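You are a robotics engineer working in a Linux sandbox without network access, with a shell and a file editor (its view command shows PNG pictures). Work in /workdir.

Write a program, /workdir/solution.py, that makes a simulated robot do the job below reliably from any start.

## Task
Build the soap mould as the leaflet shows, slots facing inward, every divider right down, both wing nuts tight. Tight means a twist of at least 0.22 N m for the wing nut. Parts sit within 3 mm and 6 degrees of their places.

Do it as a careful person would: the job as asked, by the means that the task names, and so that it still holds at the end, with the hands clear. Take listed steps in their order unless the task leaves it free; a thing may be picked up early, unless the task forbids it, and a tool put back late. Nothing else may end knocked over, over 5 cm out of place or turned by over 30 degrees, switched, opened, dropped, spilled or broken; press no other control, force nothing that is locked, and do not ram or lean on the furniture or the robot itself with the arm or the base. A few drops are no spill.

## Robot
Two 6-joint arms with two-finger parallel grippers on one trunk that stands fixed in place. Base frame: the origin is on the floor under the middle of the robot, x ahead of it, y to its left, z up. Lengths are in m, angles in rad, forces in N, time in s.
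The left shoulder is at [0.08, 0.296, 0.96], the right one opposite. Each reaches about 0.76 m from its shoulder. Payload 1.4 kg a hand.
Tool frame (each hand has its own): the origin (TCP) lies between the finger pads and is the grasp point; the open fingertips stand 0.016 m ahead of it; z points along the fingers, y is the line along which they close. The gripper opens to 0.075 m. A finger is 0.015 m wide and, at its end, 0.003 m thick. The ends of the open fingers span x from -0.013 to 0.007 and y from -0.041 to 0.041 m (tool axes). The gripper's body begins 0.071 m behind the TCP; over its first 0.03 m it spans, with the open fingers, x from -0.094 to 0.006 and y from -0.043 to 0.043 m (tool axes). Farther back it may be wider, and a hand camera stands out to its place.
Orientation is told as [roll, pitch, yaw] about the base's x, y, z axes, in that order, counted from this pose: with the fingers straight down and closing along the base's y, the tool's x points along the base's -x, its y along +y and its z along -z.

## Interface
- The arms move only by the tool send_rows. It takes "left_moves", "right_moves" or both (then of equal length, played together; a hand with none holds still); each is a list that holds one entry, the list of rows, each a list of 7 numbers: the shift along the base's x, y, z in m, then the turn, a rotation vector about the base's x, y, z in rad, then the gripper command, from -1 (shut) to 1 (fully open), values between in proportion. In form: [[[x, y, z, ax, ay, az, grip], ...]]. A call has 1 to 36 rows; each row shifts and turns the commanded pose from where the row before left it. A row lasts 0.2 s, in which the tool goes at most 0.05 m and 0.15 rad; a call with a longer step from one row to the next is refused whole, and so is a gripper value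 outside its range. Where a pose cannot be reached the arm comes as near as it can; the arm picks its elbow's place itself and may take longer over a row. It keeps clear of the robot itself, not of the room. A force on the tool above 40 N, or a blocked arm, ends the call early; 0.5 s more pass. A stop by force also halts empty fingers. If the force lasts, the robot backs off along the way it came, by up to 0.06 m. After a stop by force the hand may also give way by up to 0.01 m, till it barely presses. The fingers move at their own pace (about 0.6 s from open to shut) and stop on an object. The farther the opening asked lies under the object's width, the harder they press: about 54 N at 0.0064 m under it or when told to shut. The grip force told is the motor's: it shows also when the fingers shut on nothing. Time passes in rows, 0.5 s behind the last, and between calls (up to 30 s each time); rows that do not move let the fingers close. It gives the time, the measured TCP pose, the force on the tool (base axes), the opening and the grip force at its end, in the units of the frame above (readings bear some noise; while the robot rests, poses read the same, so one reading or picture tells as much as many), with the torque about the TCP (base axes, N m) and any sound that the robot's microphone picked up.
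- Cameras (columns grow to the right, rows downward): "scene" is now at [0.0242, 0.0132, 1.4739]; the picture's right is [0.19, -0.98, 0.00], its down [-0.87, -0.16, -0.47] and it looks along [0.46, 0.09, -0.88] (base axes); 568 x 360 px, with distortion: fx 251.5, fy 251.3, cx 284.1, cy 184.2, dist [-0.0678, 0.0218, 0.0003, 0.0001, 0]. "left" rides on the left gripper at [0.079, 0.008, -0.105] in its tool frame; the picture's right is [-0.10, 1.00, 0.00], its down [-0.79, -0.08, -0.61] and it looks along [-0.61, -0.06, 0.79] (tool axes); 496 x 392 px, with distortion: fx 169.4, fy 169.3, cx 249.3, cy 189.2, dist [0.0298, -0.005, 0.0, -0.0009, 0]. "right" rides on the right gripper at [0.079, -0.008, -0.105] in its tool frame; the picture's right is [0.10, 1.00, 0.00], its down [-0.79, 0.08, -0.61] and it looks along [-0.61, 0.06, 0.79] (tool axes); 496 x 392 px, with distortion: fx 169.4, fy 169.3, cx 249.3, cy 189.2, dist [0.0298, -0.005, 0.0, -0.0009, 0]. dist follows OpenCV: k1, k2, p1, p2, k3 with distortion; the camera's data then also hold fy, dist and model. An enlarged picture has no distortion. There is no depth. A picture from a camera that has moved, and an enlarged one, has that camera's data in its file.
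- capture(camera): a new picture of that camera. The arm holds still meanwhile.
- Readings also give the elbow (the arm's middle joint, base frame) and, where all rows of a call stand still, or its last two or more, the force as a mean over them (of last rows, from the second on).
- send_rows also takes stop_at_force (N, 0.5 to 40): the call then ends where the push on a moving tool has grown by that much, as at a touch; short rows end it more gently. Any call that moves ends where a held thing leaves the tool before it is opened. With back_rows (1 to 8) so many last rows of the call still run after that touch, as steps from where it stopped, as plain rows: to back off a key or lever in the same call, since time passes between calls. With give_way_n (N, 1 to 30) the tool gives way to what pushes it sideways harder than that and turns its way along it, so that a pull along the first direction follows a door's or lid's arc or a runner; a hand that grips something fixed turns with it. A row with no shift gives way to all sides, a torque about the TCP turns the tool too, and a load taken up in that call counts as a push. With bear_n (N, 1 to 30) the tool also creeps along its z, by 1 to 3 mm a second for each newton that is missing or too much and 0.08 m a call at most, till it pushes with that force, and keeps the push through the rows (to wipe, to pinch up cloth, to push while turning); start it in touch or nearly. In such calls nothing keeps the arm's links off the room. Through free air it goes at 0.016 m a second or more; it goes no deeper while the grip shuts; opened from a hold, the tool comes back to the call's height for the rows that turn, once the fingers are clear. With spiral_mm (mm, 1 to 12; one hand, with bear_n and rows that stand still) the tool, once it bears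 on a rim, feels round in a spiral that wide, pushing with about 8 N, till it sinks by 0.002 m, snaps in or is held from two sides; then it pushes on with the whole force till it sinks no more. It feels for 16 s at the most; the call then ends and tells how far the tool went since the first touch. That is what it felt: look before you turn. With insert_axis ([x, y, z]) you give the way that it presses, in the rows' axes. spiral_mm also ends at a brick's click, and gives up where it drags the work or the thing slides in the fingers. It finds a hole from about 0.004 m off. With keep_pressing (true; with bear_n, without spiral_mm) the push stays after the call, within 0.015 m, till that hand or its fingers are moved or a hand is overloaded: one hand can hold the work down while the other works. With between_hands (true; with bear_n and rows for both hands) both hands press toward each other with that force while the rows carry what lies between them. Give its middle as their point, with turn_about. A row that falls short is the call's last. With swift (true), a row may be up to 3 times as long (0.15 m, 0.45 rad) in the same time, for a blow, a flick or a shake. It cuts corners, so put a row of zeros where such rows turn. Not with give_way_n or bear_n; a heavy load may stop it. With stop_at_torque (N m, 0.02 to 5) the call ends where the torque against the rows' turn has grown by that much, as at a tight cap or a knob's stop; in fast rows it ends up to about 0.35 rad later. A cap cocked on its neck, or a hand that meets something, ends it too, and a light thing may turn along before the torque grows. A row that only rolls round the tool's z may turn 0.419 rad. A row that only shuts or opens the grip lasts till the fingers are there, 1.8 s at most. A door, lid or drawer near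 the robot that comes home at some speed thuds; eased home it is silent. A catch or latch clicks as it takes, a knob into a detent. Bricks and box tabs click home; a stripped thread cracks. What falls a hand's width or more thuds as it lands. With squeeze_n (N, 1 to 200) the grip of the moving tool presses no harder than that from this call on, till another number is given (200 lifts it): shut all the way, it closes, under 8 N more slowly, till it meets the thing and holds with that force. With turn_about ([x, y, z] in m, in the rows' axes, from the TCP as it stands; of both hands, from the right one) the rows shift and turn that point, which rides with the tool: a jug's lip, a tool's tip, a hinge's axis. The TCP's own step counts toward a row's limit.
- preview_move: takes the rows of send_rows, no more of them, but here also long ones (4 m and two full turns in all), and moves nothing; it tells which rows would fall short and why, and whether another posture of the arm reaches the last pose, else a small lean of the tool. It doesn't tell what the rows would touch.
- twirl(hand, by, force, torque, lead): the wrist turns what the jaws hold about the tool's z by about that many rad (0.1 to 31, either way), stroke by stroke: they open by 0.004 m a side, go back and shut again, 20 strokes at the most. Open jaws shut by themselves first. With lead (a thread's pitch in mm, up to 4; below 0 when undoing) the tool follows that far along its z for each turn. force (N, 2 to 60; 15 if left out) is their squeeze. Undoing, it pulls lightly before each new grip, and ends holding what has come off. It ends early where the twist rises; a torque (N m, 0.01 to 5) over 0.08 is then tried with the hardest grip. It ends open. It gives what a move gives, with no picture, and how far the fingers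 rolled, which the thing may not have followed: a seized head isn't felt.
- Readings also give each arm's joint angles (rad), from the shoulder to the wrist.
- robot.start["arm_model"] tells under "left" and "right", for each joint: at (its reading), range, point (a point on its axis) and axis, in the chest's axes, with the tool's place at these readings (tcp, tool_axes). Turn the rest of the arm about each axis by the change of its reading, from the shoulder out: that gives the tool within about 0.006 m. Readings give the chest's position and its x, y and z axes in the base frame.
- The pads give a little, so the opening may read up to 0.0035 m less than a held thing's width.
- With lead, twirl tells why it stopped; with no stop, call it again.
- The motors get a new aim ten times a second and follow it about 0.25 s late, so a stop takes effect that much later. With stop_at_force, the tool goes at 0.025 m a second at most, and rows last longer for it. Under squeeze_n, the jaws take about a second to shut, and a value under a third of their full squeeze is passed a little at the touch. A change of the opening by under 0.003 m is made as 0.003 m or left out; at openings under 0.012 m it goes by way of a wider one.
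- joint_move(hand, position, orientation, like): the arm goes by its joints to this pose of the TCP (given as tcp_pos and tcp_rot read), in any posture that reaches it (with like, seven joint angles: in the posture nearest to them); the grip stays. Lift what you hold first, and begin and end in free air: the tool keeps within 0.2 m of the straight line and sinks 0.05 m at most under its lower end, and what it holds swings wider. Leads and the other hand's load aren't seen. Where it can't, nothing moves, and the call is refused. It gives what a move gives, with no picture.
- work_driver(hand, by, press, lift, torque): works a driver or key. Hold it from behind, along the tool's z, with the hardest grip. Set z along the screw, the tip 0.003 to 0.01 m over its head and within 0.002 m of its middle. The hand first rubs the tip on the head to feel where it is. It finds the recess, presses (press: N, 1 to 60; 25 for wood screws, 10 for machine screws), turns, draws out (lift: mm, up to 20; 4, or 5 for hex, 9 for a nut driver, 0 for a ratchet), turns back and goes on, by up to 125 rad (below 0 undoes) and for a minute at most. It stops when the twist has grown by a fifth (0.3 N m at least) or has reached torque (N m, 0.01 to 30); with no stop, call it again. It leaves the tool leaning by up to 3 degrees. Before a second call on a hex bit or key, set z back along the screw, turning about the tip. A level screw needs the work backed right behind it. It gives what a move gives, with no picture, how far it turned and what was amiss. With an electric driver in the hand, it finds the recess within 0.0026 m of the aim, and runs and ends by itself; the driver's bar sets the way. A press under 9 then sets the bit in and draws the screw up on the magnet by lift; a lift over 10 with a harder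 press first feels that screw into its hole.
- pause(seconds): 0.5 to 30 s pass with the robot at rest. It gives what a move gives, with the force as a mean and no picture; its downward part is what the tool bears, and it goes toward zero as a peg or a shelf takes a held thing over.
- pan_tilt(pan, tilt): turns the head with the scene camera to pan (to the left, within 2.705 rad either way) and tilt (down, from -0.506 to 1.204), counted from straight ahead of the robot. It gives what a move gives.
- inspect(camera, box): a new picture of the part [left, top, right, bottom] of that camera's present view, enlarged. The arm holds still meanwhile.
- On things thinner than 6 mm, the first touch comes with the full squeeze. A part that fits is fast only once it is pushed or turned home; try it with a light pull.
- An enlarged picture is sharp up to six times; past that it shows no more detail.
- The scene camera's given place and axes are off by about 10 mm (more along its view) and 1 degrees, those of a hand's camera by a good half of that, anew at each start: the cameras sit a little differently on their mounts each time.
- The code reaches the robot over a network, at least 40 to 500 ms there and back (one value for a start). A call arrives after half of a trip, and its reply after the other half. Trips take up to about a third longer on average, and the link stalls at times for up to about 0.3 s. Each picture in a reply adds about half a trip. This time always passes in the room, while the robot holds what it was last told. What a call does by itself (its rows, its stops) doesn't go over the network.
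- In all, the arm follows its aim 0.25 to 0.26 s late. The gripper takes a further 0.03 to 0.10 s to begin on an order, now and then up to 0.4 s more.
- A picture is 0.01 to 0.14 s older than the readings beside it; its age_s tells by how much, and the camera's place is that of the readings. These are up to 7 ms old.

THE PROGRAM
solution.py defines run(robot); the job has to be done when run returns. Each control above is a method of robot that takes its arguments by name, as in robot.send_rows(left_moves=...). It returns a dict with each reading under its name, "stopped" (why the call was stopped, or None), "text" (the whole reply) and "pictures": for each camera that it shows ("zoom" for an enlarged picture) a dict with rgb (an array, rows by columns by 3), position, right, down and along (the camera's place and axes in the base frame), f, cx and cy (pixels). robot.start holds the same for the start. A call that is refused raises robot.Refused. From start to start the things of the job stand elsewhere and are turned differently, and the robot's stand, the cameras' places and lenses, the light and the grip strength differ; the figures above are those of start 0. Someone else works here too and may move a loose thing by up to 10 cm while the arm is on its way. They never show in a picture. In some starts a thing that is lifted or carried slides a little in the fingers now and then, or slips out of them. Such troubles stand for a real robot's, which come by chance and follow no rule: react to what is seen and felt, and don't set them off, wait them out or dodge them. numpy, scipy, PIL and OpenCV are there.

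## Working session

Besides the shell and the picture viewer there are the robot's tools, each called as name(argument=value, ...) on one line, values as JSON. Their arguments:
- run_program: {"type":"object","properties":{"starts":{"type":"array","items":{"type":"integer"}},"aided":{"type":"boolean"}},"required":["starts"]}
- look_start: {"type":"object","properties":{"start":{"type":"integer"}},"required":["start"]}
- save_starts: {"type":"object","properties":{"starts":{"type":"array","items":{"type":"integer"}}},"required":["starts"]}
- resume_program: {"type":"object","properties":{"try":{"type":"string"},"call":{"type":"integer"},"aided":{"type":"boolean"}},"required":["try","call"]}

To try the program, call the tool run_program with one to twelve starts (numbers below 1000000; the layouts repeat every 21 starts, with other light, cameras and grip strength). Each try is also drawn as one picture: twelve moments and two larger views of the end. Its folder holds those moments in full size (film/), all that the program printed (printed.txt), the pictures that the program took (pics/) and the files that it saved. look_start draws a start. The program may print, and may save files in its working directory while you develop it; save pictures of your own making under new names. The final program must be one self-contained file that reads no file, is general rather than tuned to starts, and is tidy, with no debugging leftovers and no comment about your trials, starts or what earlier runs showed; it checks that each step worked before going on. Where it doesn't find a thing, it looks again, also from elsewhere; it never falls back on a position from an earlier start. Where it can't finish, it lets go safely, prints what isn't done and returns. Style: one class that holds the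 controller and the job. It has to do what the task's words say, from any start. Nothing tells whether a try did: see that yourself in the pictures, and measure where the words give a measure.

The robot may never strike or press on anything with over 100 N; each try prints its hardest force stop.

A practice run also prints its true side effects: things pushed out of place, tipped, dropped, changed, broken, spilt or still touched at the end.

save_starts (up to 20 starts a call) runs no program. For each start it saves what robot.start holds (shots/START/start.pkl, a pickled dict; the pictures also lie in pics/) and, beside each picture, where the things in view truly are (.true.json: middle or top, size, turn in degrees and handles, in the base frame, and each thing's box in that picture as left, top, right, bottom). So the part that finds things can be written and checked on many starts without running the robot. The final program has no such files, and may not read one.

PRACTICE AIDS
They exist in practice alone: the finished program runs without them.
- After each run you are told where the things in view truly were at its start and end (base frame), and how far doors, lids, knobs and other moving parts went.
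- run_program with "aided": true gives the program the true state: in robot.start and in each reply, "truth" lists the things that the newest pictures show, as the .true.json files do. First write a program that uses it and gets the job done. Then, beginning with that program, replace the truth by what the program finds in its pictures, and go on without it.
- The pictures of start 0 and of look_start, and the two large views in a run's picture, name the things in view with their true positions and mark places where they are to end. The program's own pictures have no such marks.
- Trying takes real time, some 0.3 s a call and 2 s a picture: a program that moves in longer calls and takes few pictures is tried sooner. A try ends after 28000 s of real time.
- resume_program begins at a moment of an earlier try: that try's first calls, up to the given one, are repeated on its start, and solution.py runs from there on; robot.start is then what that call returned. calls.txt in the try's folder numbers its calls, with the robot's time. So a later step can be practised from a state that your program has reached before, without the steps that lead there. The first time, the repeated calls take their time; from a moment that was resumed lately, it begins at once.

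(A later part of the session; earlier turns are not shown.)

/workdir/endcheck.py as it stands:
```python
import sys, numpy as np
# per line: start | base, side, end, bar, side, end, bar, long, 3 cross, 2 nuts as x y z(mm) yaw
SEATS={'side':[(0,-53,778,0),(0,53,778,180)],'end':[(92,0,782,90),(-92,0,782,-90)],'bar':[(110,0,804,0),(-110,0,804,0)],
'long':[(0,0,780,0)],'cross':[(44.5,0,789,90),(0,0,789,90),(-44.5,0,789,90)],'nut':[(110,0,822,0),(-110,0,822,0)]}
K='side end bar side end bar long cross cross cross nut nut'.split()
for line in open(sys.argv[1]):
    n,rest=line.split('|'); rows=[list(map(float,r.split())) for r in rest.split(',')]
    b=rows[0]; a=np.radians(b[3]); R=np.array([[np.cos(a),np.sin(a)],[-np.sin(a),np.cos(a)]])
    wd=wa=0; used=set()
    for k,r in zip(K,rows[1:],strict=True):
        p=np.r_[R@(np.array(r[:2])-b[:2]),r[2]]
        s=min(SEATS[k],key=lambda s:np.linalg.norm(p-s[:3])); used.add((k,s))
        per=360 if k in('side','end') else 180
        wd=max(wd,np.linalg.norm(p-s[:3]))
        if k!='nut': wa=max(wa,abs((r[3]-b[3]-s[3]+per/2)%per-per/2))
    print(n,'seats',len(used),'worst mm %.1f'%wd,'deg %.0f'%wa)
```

run_program(starts=[74,75,76,77,78,79,80,81,82,83,5042,77013])

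```text
start 74: the program ran to its end; ended at 2278 s after 1140 calls; force stops 0; side effects: none; picture: runs/052_start74/film.png
truly, at the start (base frame, m): mould base middle [0.653, 0.064, 0.784], turned -85.0 degrees; long mould side middle [0.422, 0.389, 0.764], turned -79.0 degrees; short mould end middle [0.497, 0.231, 0.76], turned -5.0 degrees; clamp bar middle [0.399, 0.089, 0.748], turned -12.0 degrees; long mould side middle [0.547, 0.456, 0.764], turned 81.0 degrees; short mould end middle [0.474, 0.014, 0.76], turned 106.0 degrees; clamp bar middle [0.712, 0.338, 0.748], turned 164.0 degrees; long divider middle [0.557, -0.214, 0.764], turned -66.0 degrees; cross divider middle [0.464, -0.254, 0.773], turned -66.0 degrees; cross divider middle [0.495, -0.241, 0.773], turned -66.0 degrees; cross divider middle [0.526, -0.227, 0.773], turned -66.0 degrees; wing nut middle [0.397, -0.149, 0.747], turned -10.0 degrees; wing nut middle [0.4, -0.288, 0.747], turned 117.0 degrees; divider block middle [0.511, -0.234, 0.747], turned -66.0 degrees
truly, at the end (base frame, m): mould base middle [0.433, 0.047, 0.784], turned -104.0 degrees; long mould side middle [0.381, 0.06, 0.778], turned -103.0 degrees; short mould end middle [0.412, -0.042, 0.782], turned -13.0 degrees; clamp bar middle [0.407, -0.059, 0.804], turned -103.0 degrees; long mould side middle [0.485, 0.035, 0.778], turned 76.0 degrees; short mould end middle [0.455, 0.136, 0.782], turned 167.0 degrees; clamp bar middle [0.458, 0.154, 0.804], turned -103.0 degrees; long divider middle [0.433, 0.047, 0.78], turned 76.0 degrees; cross divider middle [0.444, 0.091, 0.789], turned -13.0 degrees; cross divider middle [0.434, 0.047, 0.789], turned -13.0 degrees; cross divider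 middle [0.423, 0.004, 0.789], turned -13.0 degrees; wing nut middle [0.458, 0.154, 0.822], turned 99.0 degrees; wing nut middle [0.407, -0.06, 0.822], turned -122.0 degrees; divider block middle [0.508, -0.235, 0.747], turned -67.0 degrees
Setback: the base is no longer in its place.
The mould is built.

start 75: the program ran to its end; ended at 2050 s after 1051 calls; force stops 0; side effects: none; picture: runs/052_start75/film.png
truly, at the start (base frame, m): mould base middle [0.467, 0.055, 0.784], turned -74.0 degrees; long mould side middle [0.255, 0.232, 0.764], turned -97.0 degrees; short mould end middle [0.632, 0.437, 0.76], turned 88.0 degrees; clamp bar middle [0.312, -0.019, 0.748], turned -6.0 degrees; long mould side middle [0.507, 0.274, 0.764], turned -178.0 degrees; short mould end middle [0.49, 0.505, 0.76], turned -167.0 degrees; clamp bar middle [0.51, 0.37, 0.748], turned -125.0 degrees; long divider middle [0.408, -0.258, 0.764], turned -104.0 degrees; cross divider middle [0.309, -0.233, 0.773], turned -104.0 degrees; cross divider middle [0.342, -0.241, 0.773], turned -104.0 degrees; cross divider middle [0.375, -0.25, 0.773], turned -104.0 degrees; wing nut middle [0.324, -0.131, 0.747], turned 138.0 degrees; wing nut middle [0.262, -0.135, 0.747], turned -119.0 degrees; divider block middle [0.358, -0.245, 0.747], turned -104.0 degrees
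truly, at the end (base frame, m): mould base middle [0.372, 0.017, 0.784], turned -87.0 degrees; long mould side middle [0.319, 0.014, 0.778], turned -87.0 degrees; short mould end middle [0.378, -0.075, 0.782], turned 3.0 degrees; clamp bar middle [0.366, 0.127, 0.804], turned 94.0 degrees; long mould side middle [0.425, 0.02, 0.778], turned 93.0 degrees; short mould end middle [0.366, 0.109, 0.782], turned -177.0 degrees; clamp bar middle [0.378, -0.093, 0.804], turned -87.0 degrees; long divider middle [0.372, 0.017, 0.78], turned -87.0 degrees; cross divider middle [0.368, 0.061, 0.789], turned -177.0 degrees; cross divider middle [0.372, 0.017, 0.789], turned -176.0 degrees; cross divider middle [0.375, -0.028, 0.789], turned -177.0 degrees; wing nut middle [0.366, 0.126, 0.822], turned 4.0 degrees; wing nut middle [0.378, -0.093, 0.822], turned -110.0 degrees; divider block middle [0.356, -0.245, 0.747], turned -103.0 degrees
Setback: the jaws did not get round the wing nut.
Setback: the wing nut is not where it seemed to be.
The mould is built.

start 76: the program ran to its end; ended at 2460 s after 1255 calls; force stops 0; side effects: none; picture: runs/052_start76/film.png
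truly, at the start (base frame, m): mould base middle [0.496, 0.146, 0.784], turned 9.0 degrees; long mould side middle [0.426, 0.417, 0.764], turned 99.0 degrees; short mould end middle [0.63, 0.326, 0.76], turned -73.0 degrees; clamp bar middle [0.627, 0.01, 0.748], turned -95.0 degrees; long mould side middle [0.507, 0.504, 0.764], turned 87.0 degrees; short mould end middle [0.686, 0.53, 0.76], turned -101.0 degrees; clamp bar middle [0.572, 0.456, 0.748], turned -178.0 degrees; long divider middle [0.563, -0.115, 0.764], turned -64.0 degrees; cross divider middle [0.472, -0.159, 0.773], turned -64.0 degrees; cross divider middle [0.502, -0.144, 0.773], turned -64.0 degrees; cross divider middle [0.533, -0.13, 0.773], turned -64.0 degrees; wing nut middle [0.363, -0.077, 0.747], turned 27.0 degrees; wing nut middle [0.373, -0.214, 0.747], turned 77.0 degrees; divider block middle [0.518, -0.137, 0.747], turned -64.0 degrees
truly, at the end (base frame, m): mould base middle [0.407, 0.061, 0.784], turned 84.0 degrees; long mould side middle [0.354, 0.066, 0.778], turned -96.0 degrees; short mould end middle [0.397, -0.031, 0.782], turned -6.0 degrees; clamp bar middle [0.396, -0.049, 0.804], turned -95.0 degrees; long mould side middle [0.46, 0.056, 0.778], turned 84.0 degrees; short mould end middle [0.417, 0.152, 0.782], turned 175.0 degrees; clamp bar middle [0.419, 0.17, 0.804], turned 85.0 degrees; long divider middle [0.408, 0.06, 0.78], turned 84.0 degrees; cross divider middle [0.412, 0.105, 0.789], turned -6.0 degrees; cross divider middle [0.408, 0.061, 0.789], turned -6.0 degrees; cross divider middle [0.403, 0.017, 0.789], turned -6.0 degrees; wing nut middle [0.418, 0.17, 0.822], turned -68.0 degrees; wing nut middle [0.395, -0.049, 0.822], turned 69.0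 degrees
Setback: the cross divider is no longer in its place.
Setback: the cross divider is no longer in its place.
Setback: the cross divider is no longer in its place.
Setback: the wing nut is no longer in its place.
The mould is built.

start 77: the program ran to its end; ended at 2083 s after 1095 calls; force stops 0; side effects: none; picture: runs/052_start77/film.png
truly, at the start (base frame, m): mould base middle [0.519, 0.111, 0.784], turned -85.0 degrees; long mould side middle [0.344, 0.405, 0.764], turned -115.0 degrees; short mould end middle [0.683, 0.183, 0.76], turned -90.0 degrees; clamp bar middle [0.347, 0.1, 0.748], turned 62.0 degrees; long mould side middle [0.46, 0.455, 0.764], turned 103.0 degrees; short mould end middle [0.539, 0.384, 0.76], turned 62.0 degrees; clamp bar middle [0.641, 0.468, 0.748], turned 91.0 degrees; long divider middle [0.57, -0.158, 0.764], turned -82.0 degrees; cross divider middle [0.469, -0.172, 0.773], turned -82.0 degrees; cross divider middle [0.502, -0.167, 0.773], turned -82.0 degrees; cross divider middle [0.536, -0.163, 0.773], turned -82.0 degrees; wing nut middle [0.391, -0.064, 0.747], turned 106.0 degrees; wing nut middle [0.405, -0.209, 0.747], turned 142.0 degrees; divider block middle [0.519, -0.165, 0.747], turned -82.0 degrees
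truly, at the end (base frame, m): mould base middle [0.359, 0.079, 0.784], turned -91.0 degrees; long mould side middle [0.412, 0.079, 0.778], turned 89.0 degrees; short mould end middle [0.361, 0.171, 0.782], turned 179.0 degrees; clamp bar middle [0.357, -0.031, 0.804], turned 90.0 degrees; long mould side middle [0.305, 0.08, 0.778], turned -91.0 degrees; short mould end middle [0.357, -0.013, 0.782], turned -1.0 degrees; clamp bar middle [0.36, 0.188, 0.804], turned 89.0 degrees; long divider middle [0.36, 0.079, 0.78], turned -91.0 degrees; cross divider middle [0.36, 0.124, 0.789], turned 179.0 degrees; cross divider middle [0.359, 0.079, 0.789], turned 179.0 degrees; cross divider middle [0.358, 0.035, 0.789], turned -1.0 degrees; wing nut middle [0.356, -0.031, 0.822], turned -104.0 degrees; wing nut middle [0.361, 0.189, 0.822], turned 123.0 degrees; divider block middle [0.518, -0.165, 0.747], turned -82.0 degrees
Setback: the base is not where it was pulled to.
The mould is built.

start 78: the program ran to its end; ended at 2091 s after 1034 calls; force stops 0; side effects: none; picture: runs/052_start78/film.png
truly, at the start (base frame, m): mould base middle [0.549, -0.061, 0.784], turned 63.0 degrees; long mould side middle [0.336, 0.362, 0.764], turned -105.0 degrees; short mould end middle [0.342, 0.133, 0.76], turned -170.0 degrees; clamp bar middle [0.366, -0.023, 0.748], turned -26.0 degrees; long mould side middle [0.42, 0.326, 0.764], turned 96.0 degrees; short mould end middle [0.575, 0.177, 0.76], turned -161.0 degrees; clamp bar middle [0.531, 0.339, 0.748], turned 6.0 degrees; long divider middle [0.528, -0.362, 0.764], turned -95.0 degrees; cross divider middle [0.426, -0.353, 0.773], turned -95.0 degrees; cross divider middle [0.46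, -0.356, 0.773], turned -95.0 degrees; cross divider middle [0.494, -0.359, 0.773], turned -95.0 degrees; wing nut middle [0.338, -0.265, 0.747], turned 65.0 degrees; wing nut middle [0.359, -0.458, 0.747], turned 131.0 degrees; divider block middle [0.477, -0.358, 0.747], turned -95.0 degrees
truly, at the end (base frame, m): mould base middle [0.367, -0.008, 0.784], turned 89.0 degrees; long mould side middle [0.42, -0.008, 0.778], turned 89.0 degrees; short mould end middle [0.368, 0.084, 0.782], turned 179.0 degrees; clamp bar middle [0.365, -0.119, 0.804], turned -91.0 degrees; long mould side middle [0.314, -0.007, 0.778], turned -91.0 degrees; short mould end middle [0.366, -0.1, 0.782], turned -1.0 degrees; clamp bar middle [0.368, 0.101, 0.804], turned 90.0 degrees; long divider middle [0.367, -0.007, 0.78], turned 89.0 degrees; cross divider middle [0.368, 0.037, 0.789], turned 0.0 degrees; cross divider middle [0.366, -0.008, 0.789], turned 179.0 degrees; cross divider middle [0.366, -0.052, 0.789], turned 179.0 degrees; wing nut middle [0.365, -0.118, 0.822], turned -112.0 degrees; wing nut middle [0.368, 0.102, 0.822], turned 152.0 degrees; divider block middle [0.473, -0.358, 0.747], turned -95.0 degrees
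The mould is built.

start 79: the program ran to its end; ended at 2158 s after 1036 calls; force stops 0; side effects: none; picture: runs/052_start79/film.png
truly, at the start (base frame, m): mould base middle [0.61, 0.02, 0.784], turned -90.0 degrees; long mould side middle [0.45, 0.303, 0.764], turned 69.0 degrees; short mould end middle [0.706, 0.387, 0.76], turned 99.0 degrees; clamp bar middle [0.467, 0.076, 0.748], turned -160.0 degrees; long mould side middle [0.555, 0.378, 0.764], turned 82.0 degrees; short mould end middle [0.723, 0.175, 0.76], turned 102.0 degrees; clamp bar middle [0.646, 0.31, 0.748], turned -174.0 degrees; long divider middle [0.552, -0.234, 0.764], turned -61.0 degrees; cross divider middle [0.463, -0.283, 0.773], turned -61.0 degrees; cross divider middle [0.493, -0.267, 0.773], turned -61.0 degrees; cross divider middle [0.523, -0.25, 0.773], turned -61.0 degrees; wing nut middle [0.435, -0.101, 0.747], turned 163.0 degrees; wing nut middle [0.387, -0.283, 0.747], turned -32.0 degrees; divider block middle [0.508, -0.258, 0.747], turned -61.0 degrees
truly, at the end (base frame, m): mould base middle [0.464, 0.019, 0.784], turned -92.0 degrees; long mould side middle [0.411, 0.021, 0.778], turned -92.0 degrees; short mould end middle [0.467, 0.111, 0.782], turned 178.0 degrees; clamp bar middle [0.467, 0.129, 0.804], turned -91.0 degrees; long mould side middle [0.517, 0.018, 0.778], turned 88.0 degrees; short mould end middle [0.461, -0.073, 0.782], turned -1.0 degrees; clamp bar middle [0.461, -0.091, 0.804], turned 88.0 degrees; long divider middle [0.464, 0.019, 0.78], turned 88.0 degrees; cross divider middle [0.466, 0.064, 0.789], turned -1.0 degrees; cross divider middle [0.464, 0.019, 0.789], turned -1.0 degrees; cross divider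 middle [0.462, -0.025, 0.789], turned -2.0 degrees; wing nut middle [0.467, 0.129, 0.822], turned -169.0 degrees; wing nut middle [0.46, -0.091, 0.822], turned -116.0 degrees; divider block middle [0.501, -0.262, 0.747], turned -61.0 degrees
The mould is built.

start 80: the program ran to its end; ended at 2226 s after 1185 calls; force stops 0; side effects: none; picture: runs/052_start80/film.png
truly, at the start (base frame, m): mould base middle [0.536, -0.064, 0.784], turned -95.0 degrees; long mould side middle [0.319, 0.219, 0.764], turned 104.0 degrees; short mould end middle [0.481, 0.375, 0.76], turned 79.0 degrees; clamp bar middle [0.338, -0.104, 0.748], turned 13.0 degrees; long mould side middle [0.413, 0.275, 0.764], turned 85.0 degrees; short mould end middle [0.55, 0.124, 0.76], turned 30.0 degrees; clamp bar middle [0.707, 0.195, 0.748], turned 165.0 degrees; long divider middle [0.614, -0.374, 0.764], turned -117.0 degrees; cross divider middle [0.524, -0.327, 0.773], turned -117.0 degrees; cross divider middle [0.554, -0.343, 0.773], turned -117.0 degrees; cross divider middle [0.584, -0.358, 0.773], turned -117.0 degrees; wing nut middle [0.383, -0.23, 0.747], turned 127.0 degrees; wing nut middle [0.341, -0.329, 0.747], turned 82.0 degrees; divider block middle [0.569, -0.35, 0.747], turned -117.0 degrees
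truly, at the end (base frame, m): mould base middle [0.369, -0.023, 0.784], turned -90.0 degrees; long mould side middle [0.422, -0.023, 0.778], turned 90.0 degrees; short mould end middle [0.368, -0.115, 0.782], turned 0.0 degrees; clamp bar middle [0.369, -0.133, 0.804], turned -90.0 degrees; long mould side middle [0.316, -0.023, 0.778], turned -90.0 degrees; short mould end middle [0.37, 0.069, 0.782], turned 180.0 degrees; clamp bar middle [0.369, 0.086, 0.804], turned 90.0 degrees; long divider middle [0.368, -0.023, 0.78], turned -90.0 degrees; cross divider middle [0.369, 0.022, 0.789], turned 180.0 degrees; cross divider middle [0.369, -0.023, 0.789], turned 0.0 degrees; cross divider middle [0.368, -0.067, 0.789], turned 0.0 degrees; wing nut middle [0.369, 0.087, 0.822], turned -39.0 degrees; wing nut middle [0.369, -0.133, 0.822], turned 68.0 degrees; divider block middle [0.567, -0.349, 0.747], turned -117.0 degrees
Setback: the short end faces the wrong way.
Setback: the clamp bar is no longer in its place.
The mould is built.

start 81: the program ran to its end; ended at 1802 s after 876 calls; force stops 0; side effects: none; picture: runs/052_start81/film.png
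truly, at the start (base frame, m): mould base middle [0.45, 0.005, 0.784], turned -72.0 degrees; long mould side middle [0.241, 0.348, 0.764], turned -108.0 degrees; short mould end middle [0.283, 0.027, 0.76], turned 117.0 degrees; clamp bar middle [0.438, 0.214, 0.748], turned 90.0 degrees; long mould side middle [0.532, 0.402, 0.764], turned 84.0 degrees; short mould end middle [0.347, 0.488, 0.76], turned -119.0 degrees; clamp bar middle [0.373, 0.297, 0.748], turned 136.0 degrees; long divider middle [0.32, -0.295, 0.764], turned -110.0 degrees; cross divider middle [0.224, -0.26, 0.773], turned -110.0 degrees; cross divider middle [0.256, -0.272, 0.773], turned -110.0 degrees; cross divider middle [0.288, -0.283, 0.773], turned -110.0 degrees; wing nut middle [0.271, -0.129, 0.747], turned 160.0 degrees; wing nut middle [0.267, -0.419, 0.747], turned -176.0 degrees; divider block middle [0.272, -0.277, 0.747], turned -110.0 degrees; leaflet middle [0.729, 0.121, 0.873], turned -95.0 degrees
truly, at the end (base frame, m): mould base middle [0.342, -0.014, 0.784], turned -103.0 degrees; long mould side middle [0.29, -0.003, 0.778], turned -103.0 degrees; short mould end middle [0.322, -0.104, 0.782], turned -12.0 degrees; clamp bar middle [0.319, -0.122, 0.804], turned 78.0 degrees; long mould side middle [0.394, -0.026, 0.778], turned 77.0 degrees; short mould end middle [0.363, 0.075, 0.782], turned 167.0 degrees; clamp bar middle [0.367, 0.093, 0.804], turned 78.0 degrees; long divider middle [0.342, -0.015, 0.78], turned -103.0 degrees; cross divider middle [0.353, 0.029, 0.789], turned 167.0 degrees; cross divider middle [0.342, -0.014, 0.789], turned 167.0 degrees; cross divider middle [0.332, -0.058, 0.789], turned 168.0 degrees; wing nut middle [0.366,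 0.093, 0.822], turned 87.0 degrees; wing nut middle [0.318, -0.122, 0.822], turned -120.0 degrees; divider block middle [0.271, -0.277, 0.747], turned -109.0 degrees
The mould is built.

start 82: the program ran to its end; ended at 2310 s after 1032 calls; force stops 0; side effects: none; picture: runs/052_start82/film.png
truly, at the start (base frame, m): mould base middle [0.51, 0.015, 0.784], turned -90.0 degrees; long mould side middle [0.551, 0.499, 0.764], turned 163.0 degrees; short mould end middle [0.592, 0.252, 0.76], turned -59.0 degrees; clamp bar middle [0.343, 0.203, 0.748], turned 107.0 degrees; long mould side middle [0.458, 0.317, 0.764], turned 93.0 degrees; short mould end middle [0.319, 0.34, 0.76], turned -137.0 degrees; clamp bar middle [0.699, 0.34, 0.748], turned 44.0 degrees; long divider middle [0.519, -0.288, 0.764], turned -70.0 degrees; cross divider middle [0.423, -0.323, 0.773], turned -70.0 degrees; cross divider middle [0.455, -0.312, 0.773], turned -70.0 degrees; cross divider middle [0.487, -0.3, 0.773], turned -70.0 degrees; wing nut middle [0.361, -0.016, 0.747], turned 110.0 degrees; wing nut middle [0.334, -0.2, 0.747], turned 156.0 degrees; divider block middle [0.471, -0.306, 0.747], turned -70.0 degrees; leaflet middle [0.731, -0.059, 0.873], turned -89.0 degrees
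truly, at the end (base frame, m): mould base middle [0.365, 0.005, 0.784], turned -95.0 degrees; long mould side middle [0.312, 0.009, 0.778], turned -94.0 degrees; short mould end middle [0.358, -0.086, 0.782], turned -4.0 degrees; clamp bar middle [0.374, 0.115, 0.804], turned 86.0 degrees; long mould side middle [0.418, 0.002, 0.778], turned 85.0 degrees; short mould end middle [0.373, 0.097, 0.782], turned 176.0 degrees; clamp bar middle [0.357, -0.104, 0.804], turned 86.0 degrees; long divider middle [0.366, 0.005, 0.78], turned 85.0 degrees; cross divider middle [0.369, 0.05, 0.789], turned -4.0 degrees; cross divider middle [0.366, 0.005, 0.789], turned -4.0 degrees; cross divider middle [0.362, -0.039, 0.789], turned -4.0 degrees; wing nut middle [0.374, 0.115, 0.822], turned -27.0 degrees; wing nut middle [0.356, -0.104, 0.822], turned 71.0 degrees; divider block middle [0.467, -0.307, 0.747], turned -71.0 degrees
Setback: the wing nut is no longer in its place.
The mould is built.

start 83: the program ran to its end; ended at 1962 s after 1005 calls; force stops 0; side effects: none; picture: runs/052_start83/film.png
truly, at the start (base frame, m): mould base middle [0.582, -0.024, 0.784], turned -98.0 degrees; long mould side middle [0.479, 0.318, 0.764], turned 96.0 degrees; short mould end middle [0.405, 0.045, 0.76], turned -3.0 degrees; clamp bar middle [0.392, -0.005, 0.748], turned 104.0 degrees; long mould side middle [0.409, 0.301, 0.764], turned 93.0 degrees; short mould end middle [0.575, 0.394, 0.76], turned 131.0 degrees; clamp bar middle [0.591, 0.223, 0.748], turned -16.0 degrees; long divider middle [0.614, -0.348, 0.764], turned -113.0 degrees; cross divider middle [0.52, -0.308, 0.773], turned -113.0 degrees; cross divider middle [0.551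, -0.321, 0.773], turned -113.0 degrees; cross divider middle [0.583, -0.334, 0.773], turned -113.0 degrees; wing nut middle [0.457, -0.25, 0.747], turned 10.0 degrees; wing nut middle [0.405, -0.388, 0.747], turned 1.0 degrees; divider block middle [0.567, -0.328, 0.747], turned -113.0 degrees
truly, at the end (base frame, m): mould base middle [0.36, -0.008, 0.784], turned -90.0 degrees; long mould side middle [0.307, -0.008, 0.778], turned -90.0 degrees; short mould end middle [0.361, -0.1, 0.782], turned 0.0 degrees; clamp bar middle [0.36, 0.103, 0.804], turned -89.0 degrees; long mould side middle [0.414, -0.007, 0.778], turned 90.0 degrees; short mould end middle [0.36, 0.084, 0.782], turned -180.0 degrees; clamp bar middle [0.361, -0.117, 0.804], turned -89.0 degrees; long divider middle [0.36, -0.008, 0.78], turned -90.0 degrees; cross divider middle [0.361, 0.037, 0.789], turned -180.0 degrees; cross divider middle [0.36, -0.007, 0.789], turned -179.0 degrees; cross divider middle [0.36, -0.052, 0.789], turned 1.0 degrees; wing nut middle [0.36, 0.102, 0.822], turned 148.0 degrees; wing nut middle [0.361, -0.118, 0.822], turned -106.0 degrees; divider block middle [0.563, -0.325, 0.747], turned -112.0 degrees
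The mould is built.

start 5042: the program ran to its end; ended at 2146 s after 993 calls; force stops 0; side effects: none; picture: runs/052_start5042/film.png
truly, at the start (base frame, m): mould base middle [0.484, 0.043, 0.784], turned -67.0 degrees; long mould side middle [0.331, 0.45, 0.764], turned -87.0 degrees; short mould end middle [0.461, 0.245, 0.76], turned 172.0 degrees; clamp bar middle [0.296, 0.04, 0.748], turned -28.0 degrees; long mould side middle [0.375, 0.37, 0.764], turned 90.0 degrees; short mould end middle [0.531, 0.402, 0.76], turned 175.0 degrees; clamp bar middle [0.483, 0.304, 0.748], turned 89.0 degrees; long divider middle [0.531, -0.248, 0.764], turned -106.0 degrees; cross divider middle [0.433, -0.22, 0.773], turned -106.0 degrees; cross divider middle [0.466, -0.229, 0.773], turned -106.0 degrees; cross divider middle [0.498, -0.238, 0.773], turned -106.0 degrees; wing nut middle [0.322, -0.099, 0.747], turned 31.0 degrees; wing nut middle [0.363, -0.262, 0.747], turned -178.0 degrees; divider block middle [0.482, -0.234, 0.747], turned -106.0 degrees
truly, at the end (base frame, m): mould base middle [0.356, 0.005, 0.784], turned -96.0 degrees; long mould side middle [0.409, 0.0, 0.778], turned 84.0 degrees; short mould end middle [0.365, 0.096, 0.782], turned 174.0 degrees; clamp bar middle [0.366, 0.114, 0.804], turned -95.0 degrees; long mould side middle [0.303, 0.01, 0.778], turned -96.0 degrees; short mould end middle [0.347, -0.087, 0.782], turned -6.0 degrees; clamp bar middle [0.345, -0.105, 0.804], turned 84.0 degrees; long divider middle [0.355, 0.005, 0.78], turned -95.0 degrees; cross divider middle [0.36, 0.049, 0.789], turned 175.0 degrees; cross divider middle [0.356, 0.005, 0.789], turned 174.0 degrees;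 cross divider middle [0.351, -0.039, 0.789], turned 174.0 degrees; wing nut middle [0.367, 0.114, 0.822], turned -26.0 degrees; wing nut middle [0.345, -0.104, 0.822], turned 70.0 degrees; divider block middle [0.479, -0.233, 0.747], turned -107.0 degrees
Setback: the jaws did not shut on the wing nut.
The mould is built.

start 77013: the program ran to its end; ended at 2254 s after 1165 calls; force stops 0; side effects: none; picture: runs/052_start77013/film.png
truly, at the start (base frame, m): mould base middle [0.606, 0.121, 0.784], turned 99.0 degrees; long mould side middle [0.416, 0.419, 0.764], turned -94.0 degrees; short mould end middle [0.565, 0.3, 0.76], turned -9.0 degrees; clamp bar middle [0.414, 0.039, 0.748], turned -117.0 degrees; long mould side middle [0.583, 0.376, 0.764], turned -178.0 degrees; short mould end middle [0.405, 0.158, 0.76], turned 69.0 degrees; clamp bar middle [0.559, 0.481, 0.748], turned -93.0 degrees; long divider middle [0.576, -0.235, 0.764], turned -70.0 degrees; cross divider middle [0.48, -0.27, 0.773], turned -70.0 degrees; cross divider middle [0.512, -0.258, 0.773], turned -70.0 degrees; cross divider middle [0.544, -0.247, 0.773], turned -70.0 degrees; wing nut middle [0.465, -0.058, 0.747], turned 33.0 degrees; wing nut middle [0.411, -0.196, 0.747], turned -159.0 degrees; divider block middle [0.528, -0.252, 0.747], turned -70.0 degrees
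truly, at the end (base frame, m): mould base middle [0.407, 0.015, 0.784], turned 86.0 degrees; long mould side middle [0.459, 0.011, 0.778], turned 86.0 degrees; short mould end middle [0.4, -0.077, 0.782], turned -4.0 degrees; clamp bar middle [0.399, -0.096, 0.804], turned -93.0 degrees; long mould side middle [0.354, 0.018, 0.778], turned -94.0 degrees; short mould end middle [0.413, 0.106, 0.782], turned 176.0 degrees; clamp bar middle [0.415, 0.124, 0.804], turned -94.0 degrees; long divider middle [0.406, 0.015, 0.78], turned 86.0 degrees; cross divider middle [0.41, 0.059, 0.789], turned -4.0 degrees; cross divider middle [0.407, 0.015, 0.789], turned -4.0 degrees; cross divider middle [0.404, -0.03, 0.789], turned -4.0 degrees; wing nut middle [0.414, 0.125, 0.822], turned 84.0 degrees; wing nut middle [0.399, -0.095, 0.822], turned 65.0 degrees; divider block middle [0.524, -0.254, 0.747], turned -71.0 degrees
Setback: the wing nut is no longer in its place.
Setback: the wing nut slipped out of the jaws.
The mould is built.
```

```bash
cd /workdir && cat > e052.txt <<'E'
74|433 47 784 -104,381 60 778 -103,412 -42 782 -13,407 -59 804 -103,485 35 778 76,455 136 782 167,458 154 804 -103,433 47 780 76,444 91 789 -13,434 47 789 -13,423 4 789 -13,458 154 822 99,407 -60 822 -122
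75|372 17 784 -87,319 14 778 -87,378 -75 782 3,366 127 804 94,425 20 778 93,366 109 782 -177,378 -93 804 -87,372 17 780 -87,368 61 789 -177,372 17 789 -176,375 -28 789 -177,366 126 822 4,378 -93 822 -110
76|407 61 784 84,354 66 778 -96,397 -31 782 -6,396 -49 804 -95,460 56 778 84,417 152 782 175,419 170 804 85,408 60 780 84,412 105 789 -6,408 61 789 -6,403 17 789 -6,418 170 822 -68,395 -49 822 69
77|359 79 784 -91,412 79 778 89,361 171 782 179,357 -31 804 90,305 80 778 -91,357 -13 782 -1,360 188 804 89,360 79 780 -91,360 124 789 179,359 79 789 179,358 35 789 -1,356 -31 822 -104,361 189 822 123
78|367 -8 784 89,420 -8 778 89,368 84 782 179,365 -119 804 -91,314 -7 778 -91,366 -100 782 -1,368 101 804 90,367 -7 780 89,368 37 789 0,366 -8 789 179,366 -52 789 179,365 -118 822 -112,368 102 822 152
79|464 19 784 -92,411 21 778 -92,467 111 782 178,467 129 804 -91,517 18 778 88,461 -73 782 -1,461 -91 804 88,464 19 780 88,466 64 789 -1,464 19 789 -1,462 -25 789 -2,467 129 822 -169,460 -91 822 -116
80|369 -23 784 -90,422 -23 778 90,368 -115 782 0,369 -133 804 -90,316 -23 778 -90,370 69 782 180,369 86 804 90,368 -23 780 -90,369 22 789 180,369 -23 789 0,368 -67 789 0,369 87 822 -39,369 -133 822 68
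81|342 -14 784 -103,290 -3 778 -103,322 -104 782 -12,319 -122 804 78,394 -26 778 77,363 75 782 167,367 93 804 78,342 -15 780 -103,353 29 789 167,342 -14 789 167,332 -58 789 168,366 93 822 87,318 -122 822 -120
82|365 5 784 -95,312 9 778 -94,358 -86 782 -4,374 115 804 86,418 2 778 85,373 97 782 176,357 -104 804 86,366 5 780 85,369 50 789 -4,366 5 789 -4,362 -39 789 -4,374 115 822 -27,356 -104 822 71
83|360 -8 784 -90,307 -8 778 -90,361 -100 782 0,360 103 804 -89,414 -7 778 90,360 84 782 -180,361 -117 804 -89,360 -8 780 -90,361 37 789 -180,360 -7 789 -179,360 -52 789 1,360 102 822 148,361 -118 822 -106
5042|356 5 784 -96,409 0 778 84,365 96 782 174,366 114 804 -95,303 10 778 -96,347 -87 782 -6,345 -105 804 84,355 5 780 -95,360 49 789 175,356 5 789 174,351 -39 789 174,367 114 822 -26,345 -104 822 70
77013|407 15 784 86,459 11 778 86,400 -77 782 -4,399 -96 804 -93,354 18 778 -94,413 106 782 176,415 124 804 -94,406 15 780 86,410 59 789 -4,407 15 789 -4,404 -30 789 -4,414 125 822 84,399 -95 822 65
E
python3 endcheck.py e052.txt; grep -c . runs/05[12]_*/printed.txt | awk -F: '$2>1' | wc -l; cat runs/05[12]_*/printed.txt | sort | uniq -c | sort -rn; grep -l slipped runs/05[12]_*/printed.txt; cmp solution.py runs/052_start76/solution.py && echo same; ls runs/052_start76/pics | wc -l; ls runs/052_start76/pics | tail -4
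```

```text
74 seats 12 worst mm 1.6 deg 1
75 seats 12 worst mm 1.7 deg 1
76 seats 12 worst mm 1.4 deg 1
77 seats 12 worst mm 1.3 deg 1
78 seats 12 worst mm 1.3 deg 1
79 seats 12 worst mm 0.9 deg 1
80 seats 12 worst mm 1.1 deg 0
81 seats 12 worst mm 1.9 deg 1
82 seats 12 worst mm 1.7 deg 1
83 seats 12 worst mm 1.4 deg 1
5042 seats 12 worst mm 1.5 deg 1
77013 seats 12 worst mm 1.3 deg 1
17
     24 The mould is built.
      7 Setback: the wing nut is no longer in its place.
      4 Setback: the wing nut slipped out of the jaws.
      4 Setback: the cross divider is no longer in its place.
      3 Setback: the jaws did not get round the wing nut.
      2 Setback: the long side slipped out of the jaws.
      2 Setback: the clamp bar is no longer in its place.
      1 Setback: the wing nut is not where it seemed to be.
      1 Setback: the wing nut did not stay as it was set down.
      1 Setback: the short end faces the wrong way.
      1 Setback: the jaws did not shut on the wing nut.
      1 Setback: the cross divider did not stay right down.
      1 Setback: the base is not where it was pulled to.
      1 Setback: the base is no longer in its place.
runs/051_start63/printed.txt
runs/051_start66/printed.txt
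runs/052_start77013/printed.txt
same
776
985_zoom.json
985_zoom.png
996_zoom.json
996_zoom.png
```

View /workdir/runs/052_start76/film.png

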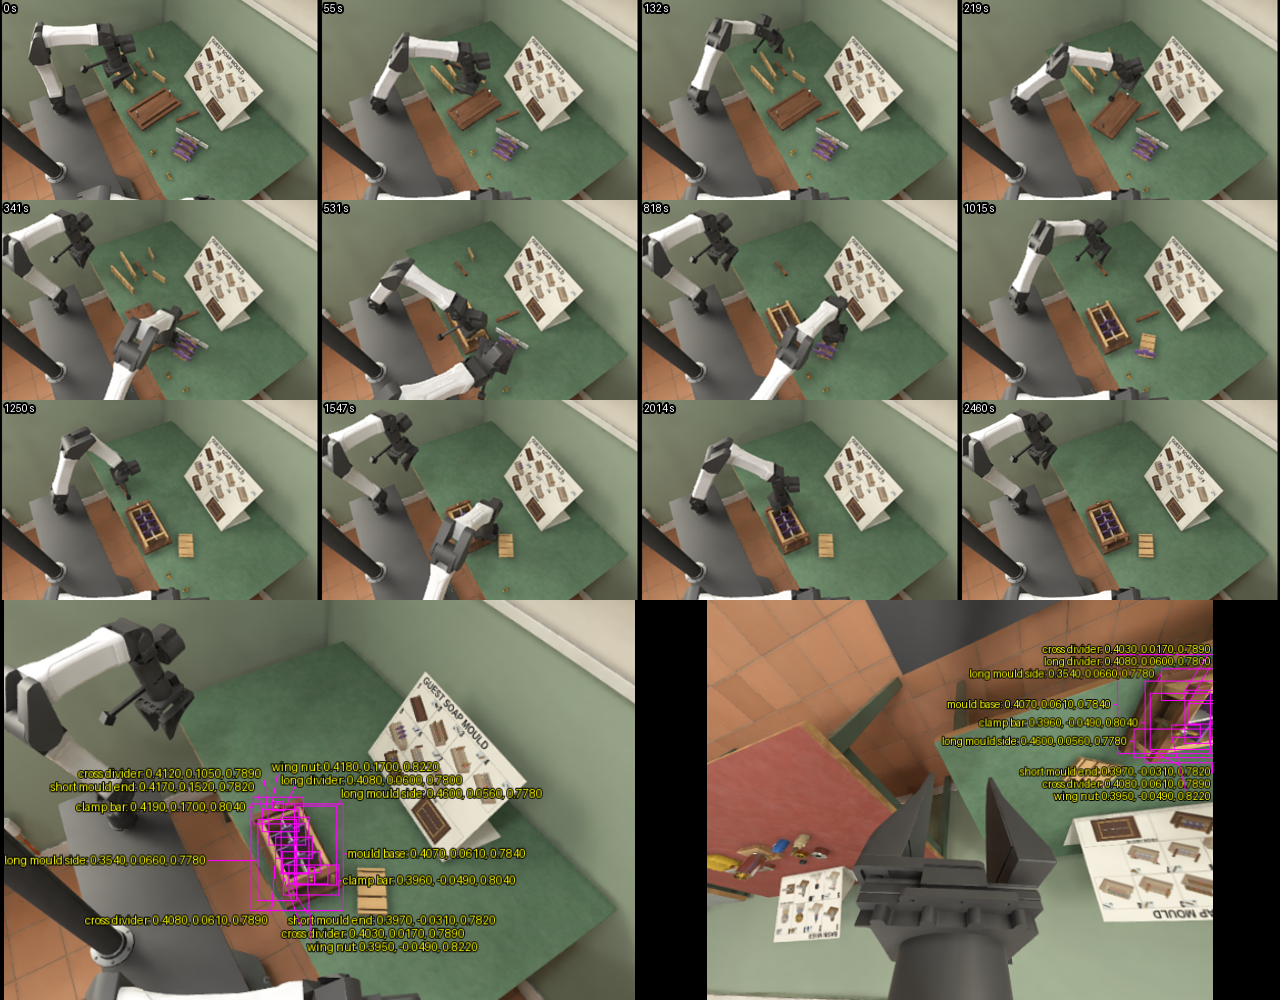

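```bash
cd /workdir && awk '$2>690 && $2<1260' runs/052_start76/calls.txt | awk '{printf "%s:%s:%s ", $1,int($2),substr($4,1,4)}'; echo; cat dm.py | head -30; grep -n "def " src/h_hand.py src/g_plan.py src/e_core.py src/f_find.py
```

```text
421:691:send 422:691:capt 423:693:send 424:693:capt 425:695:send 426:695:capt 427:698:send 428:698:capt 429:700:send 430:700:capt 431:702:send 432:702:capt 433:704:send 434:705:capt 435:706:send 436:709:send 437:710:insp 438:710:insp 439:714:send 440:717:send 441:717:insp 442:718:insp 443:722:send 444:726:send 445:726:insp 446:727:insp 447:731:send 448:731:insp 449:731:insp 450:736:send 451:738:send 452:738:insp 453:740:insp 454:743:send 455:743:insp 456:745:insp 457:751:send 458:751:insp 459:757:insp 460:761:send 461:761:insp 462:763:send 463:765:send 464:765:insp 465:768:send 466:770:send 467:771:send 468:773:send 469:773:insp 470:776:send 471:777:insp 472:777:insp 473:782:send 474:782:insp 475:784:send 476:784:insp 477:784:insp 478:787:send 479:788:send 480:790:send 481:793:send 482:793:insp 483:799:send 484:799:insp 485:801:send 486:802:send 487:804:send 488:805:send 489:805:insp 490:810:send 491:813:send 492:813:insp 493:816:send 494:818:send 495:818:insp 496:819:send 497:820:send 498:822:send 499:822:send 500:826:send 501:827:join 502:828:send 503:829:capt 504:831:send 505:831:capt 506:833:send 507:833:capt 508:835:send 509:835:capt 510:837:send 511:837:capt 512:840:send 513:840:capt 514:842:send 515:842:capt 516:844:send 517:844:capt 518:846:send 519:847:capt 520:849:send 521:849:capt 522:851:send 523:851:capt 524:853:send 525:853:capt 526:855:send 527:858:send 528:858:insp 529:859:insp 530:863:send 531:866:send 532:866:insp 533:867:insp 534:871:send 535:875:send 536:875:insp 537:875:insp 538:880:send 539:880:insp 540:880:insp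 541:884:send 542:887:send 543:887:insp 544:889:insp 545:892:send 546:892:insp 547:894:insp 548:897:send 549:897:insp 550:899:send 551:900:insp 552:902:send 553:904:send 554:905:send 555:907:send 556:907:insp 557:910:send 558:910:insp 559:911:insp 560:916:send 561:916:insp 562:919:send 563:920:send 564:920:insp 565:921:insp 566:923:send 567:926:send 568:926:insp 569:933:send 570:933:insp 571:935:send 572:936:send 573:938:send 574:939:send 575:939:insp 576:945:send 577:950:send 578:950:insp 579:951:send 580:952:send 581:954:send 582:955:send 583:961:send 584:963:send 585:963:capt 586:965:send 587:965:capt 588:967:send 589:967:capt 590:969:send 591:969:capt 592:971:send 593:972:capt 594:974:send 595:974:capt 596:976:send 597:976:capt 598:978:send 599:978:capt 600:981:send 601:981:capt 602:983:send 603:983:capt 604:985:send 605:985:capt 606:987:send 607:987:capt 608:989:send 609:992:send 610:992:insp 611:993:insp 612:997:send 613:1000:send 614:1000:insp 615:1001:insp 616:1005:send 617:1009:send 618:1009:insp 619:1010:insp 620:1014:send 621:1014:insp 622:1015:insp 623:1019:send 624:1021:send 625:1021:insp 626:1024:insp 627:1026:send 628:1026:insp 629:1029:insp 630:1035:send 631:1035:insp 632:1040:insp 633:1043:send 634:1043:insp 635:1045:send 636:1046:insp 637:1048:send 638:1049:send 639:1051:send 640:1051:insp 641:1055:send 642:1055:insp 643:1055:insp 644:1060:send 645:1060:insp 646:1063:send 647:1065:send 648:1067:send 649:1067:insp 650:1067:insp 651:1069:send 652:1071:send 653:1073:send 654:1076:send 655:1076:insp 656:1083:send 657:1083:insp 658:1085:send 659:1086:send 660:1088:send 661:1089:send 662:1090:insp 663:1095:send 664:1101:send 665:1101:insp 666:1103:send 667:1104:insp 668:1105:send 669:1107:send 670:1109:send 671:1109:insp 672:1113:send 673:1113:insp 674:1114:insp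 675:1119:send 676:1119:insp 677:1122:send 678:1124:send 679:1124:insp 680:1124:insp 681:1126:send 682:1128:send 683:1130:send 684:1133:send 685:1133:insp 686:1137:send 687:1137:insp 688:1139:send 689:1140:send 690:1142:send 691:1143:send 692:1143:insp 693:1150:send 694:1153:send 695:1153:insp 696:1156:send 697:1156:insp 698:1158:send 699:1160:send 700:1161:send 701:1163:send 702:1164:send 703:1166:send 704:1168:send 705:1169:send 706:1173:send 707:1177:send 708:1177:insp 709:1178:insp 710:1183:send 711:1183:insp 712:1186:send 713:1186:insp 714:1188:send 715:1190:send 716:1192:send 717:1192:send 718:1195:send 719:1196:send 720:1197:send 721:1199:send 722:1201:send 723:1205:send 724:1208:send 725:1209:insp 726:1212:send 727:1212:insp 728:1212:insp 729:1217:send 730:1217:insp 731:1220:send 732:1222:send 733:1223:send 734:1224:insp 735:1226:send 736:1227:send 737:1228:send 738:1230:send 739:1231:insp 740:1238:send 741:1238:insp 742:1241:send 743:1243:send 744:1245:send 745:1246:send 746:1247:send 747:1249:send 748:1251:send 749:1251:insp 750:1253:send 751:1254:insp 752:1256:send 753:1258:send 754:1258:insp 
"""montage over runs: python3 dm.py scale cols run:start:id ..."""
import sys,cv2,numpy as np
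sc=float(sys.argv[1]); cols=int(sys.argv[2]); ims=[]
for a in sys.argv[3:]:
    r,s,*ks=a.split(':')
    ims+=[cv2.resize(cv2.imread(f'runs/{int(r):03d}_start{s}/dbg/{int(k):03d}.jpg'),None,fx=sc,fy=sc,interpolation=cv2.INTER_AREA if sc<1 else cv2.INTER_CUBIC) for k in ks]
cols=min(cols,len(ims)); h=max(i.shape[0] for i in ims);w=max(i.shape[1] for i in ims); W=np.zeros((h*((len(ims)+cols-1)//cols),w*cols,3),np.uint8)
for k,i in enumerate(ims): W[(k//cols)*h:(k//cols)*h+i.shape[0],(k%cols)*w:(k%cols)*w+i.shape[1]]=i
cv2.imwrite('v/m.png',W); print(W.shape)
src/h_hand.py:4:    def approach(self, arm, part, tool, opening, sink=0.0):
src/h_hand.py:27:    def pick(self, plan, part):
src/h_hand.py:48:    def check_load(self, arm):
src/h_hand.py:62:    def drop_load(self, arm):
src/h_hand.py:69:    def release(self, arm, opening):
src/h_hand.py:75:    def withdraw(self, arm, lift=0.055):
src/h_hand.py:80:    def let_go(self, arm, lift=0.055):
src/h_hand.py:84:    def put_down(self, arm, frame):
src/h_hand.py:100:    def lay_down(self, arm):
src/h_hand.py:114:    def hold_out(self, arm, goals, extra):
src/h_hand.py:134:    def fetch(self, part, goals, extra=0.0):
src/h_hand.py:157:    def set_aside(self, part):
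src/h_hand.py:167:    def plan_drag(self, ways, shift, things):
src/h_hand.py:178:    def drag(self, plan, part):
src/h_hand.py:194:    def rake(self, part):
src/h_hand.py:220:    def move_block(self, way):
src/h_hand.py:235:    def choose_way(self):
src/h_hand.py:264:    def pull_base(self, stud, shift):
src/h_hand.py:278:    def bring_base(self):
src/h_hand.py:302:    def watch(self, arm, part, frame, tools):
src/h_hand.py:327:    def side_view(self, arm, part):
src/h_hand.py:355:    def over_seat(self, arm, seat, height, aside=(0, 0)):
src/h_hand.py:359:    def sight_seat(self, arm, seat, doubt):
src/h_hand.py:370:    def height_over(self, arm, part, seat):
src/h_hand.py:379:    def line_up(self, arm, seat):
src/h_hand.py:385:    def feel_in(self, arm, seat, rim, radius):
src/h_hand.py:394:    def lower(self, arm, seat, depth, more_tools=()):
src/h_hand.py:413:    def insert(self, arm, seat):
src/h_hand.py:426:    def free_seats(self, part):
src/h_hand.py:431:    def fit_in(self, part):
src/g_plan.py:5:    def effort(arm, tools, lift=0.06):
src/g_plan.py:11:    def cheapest(self, arm, tools, extra, openings, things):
src/g_plan.py:26:    def lies_low(part):
src/g_plan.py:29:    def ways_in(self, part, grasps):
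src/g_plan.py:52:    def stretch(self, frames):
src/g_plan.py:56:    def spots(self, part, rests):
src/g_plan.py:73:    def beside_holder(self, arm, part, tools):
src/g_plan.py:83:    def plan(self, part, goals, extra=0.0):
src/g_plan.py:94:        def best(frames, puts):
src/e_core.py:32:    def __init__(self, robot):
src/e_core.py:44:    def make_arm(self, side):
src/e_core.py:57:    def read_pose(reply, side):
src/e_core.py:61:    def note(self, reply):
src/e_core.py:70:    def posture(arm):
src/e_core.py:74:    def tool(self, arm):
src/e_core.py:78:    def solve(arm, tools):
src/e_core.py:81:    def send(self, arm, aims, **options):
src/e_core.py:98:    def glide(self, arm, postures, pace=1.0, shiver=0.0, **options):
src/e_core.py:108:    def slide(self, arm, *goals, **options):
src/e_core.py:117:    def settle(self, arm, goal, within=1.2 * MM, tries=3, pace=0.4):
src/e_core.py:132:    def grip(self, arm, opening, **options):
src/e_core.py:136:    def other(self, arm):
src/e_core.py:140:    def hand(tool, opening, load=None):
src/e_core.py:144:    def things(self, *left_out):
src/e_core.py:150:    def room(members, things, enough=0.03):
src/e_core.py:162:    def travel(self, arm, goal, alone=True):
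src/e_core.py:171:        def room_at(posture):
src/e_core.py:186:    def rest(self, arm):
src/e_core.py:198:    def camera(self, arm):
src/e_core.py:201:    def picture(self, arm, points=None, rim=12):
src/e_core.py:216:    def vantages(self, arm, point, away, heading=0.0, slant=0.0):
src/e_core.py:231:    def shoot(self, arm):
src/e_core.py:235:    def survey(self):
src/e_core.py:249:    def camera_of(shot):
src/e_core.py:252:    def sight_fingers(self, arm):
src/e_core.py:260:    def calibrate(self, shots):
src/e_core.py:290:        def misfit(values):
src/f_find.py:2:    def add_part(self, shape, frame=np.eye(4), on=None, lost=True):
src/f_find.py:13:    def group(self, part):
src/f_find.py:18:    def take_stock(self):
src/f_find.py:36:    def search_table(self, shots):
src/f_find.py:45:    def in_haunt(self, part):
src/f_find.py:54:    def track_down(self, part, shots):
src/f_find.py:76:    def lies_askew(self, part, views, match):
src/f_find.py:89:    def body(self, part):
src/f_find.py:95:    def match(self, arm, views, group, doubt, reaches):
src/f_find.py:112:    def accept(self, arm, group, result):
src/f_find.py:120:    def look(self, arm, part, *spots, doubt=(4 * MM, 1.5 * DEG)):
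src/f_find.py:138:    def nearer_arm(self, part):
src/f_find.py:143:    def go_and_see(self, part, aside):
src/f_find.py:157:    def choose(self, arm, part, guesses, margin):
src/f_find.py:179:    def examine(self, part):
src/f_find.py:200:    def make_sure(self, part):
```

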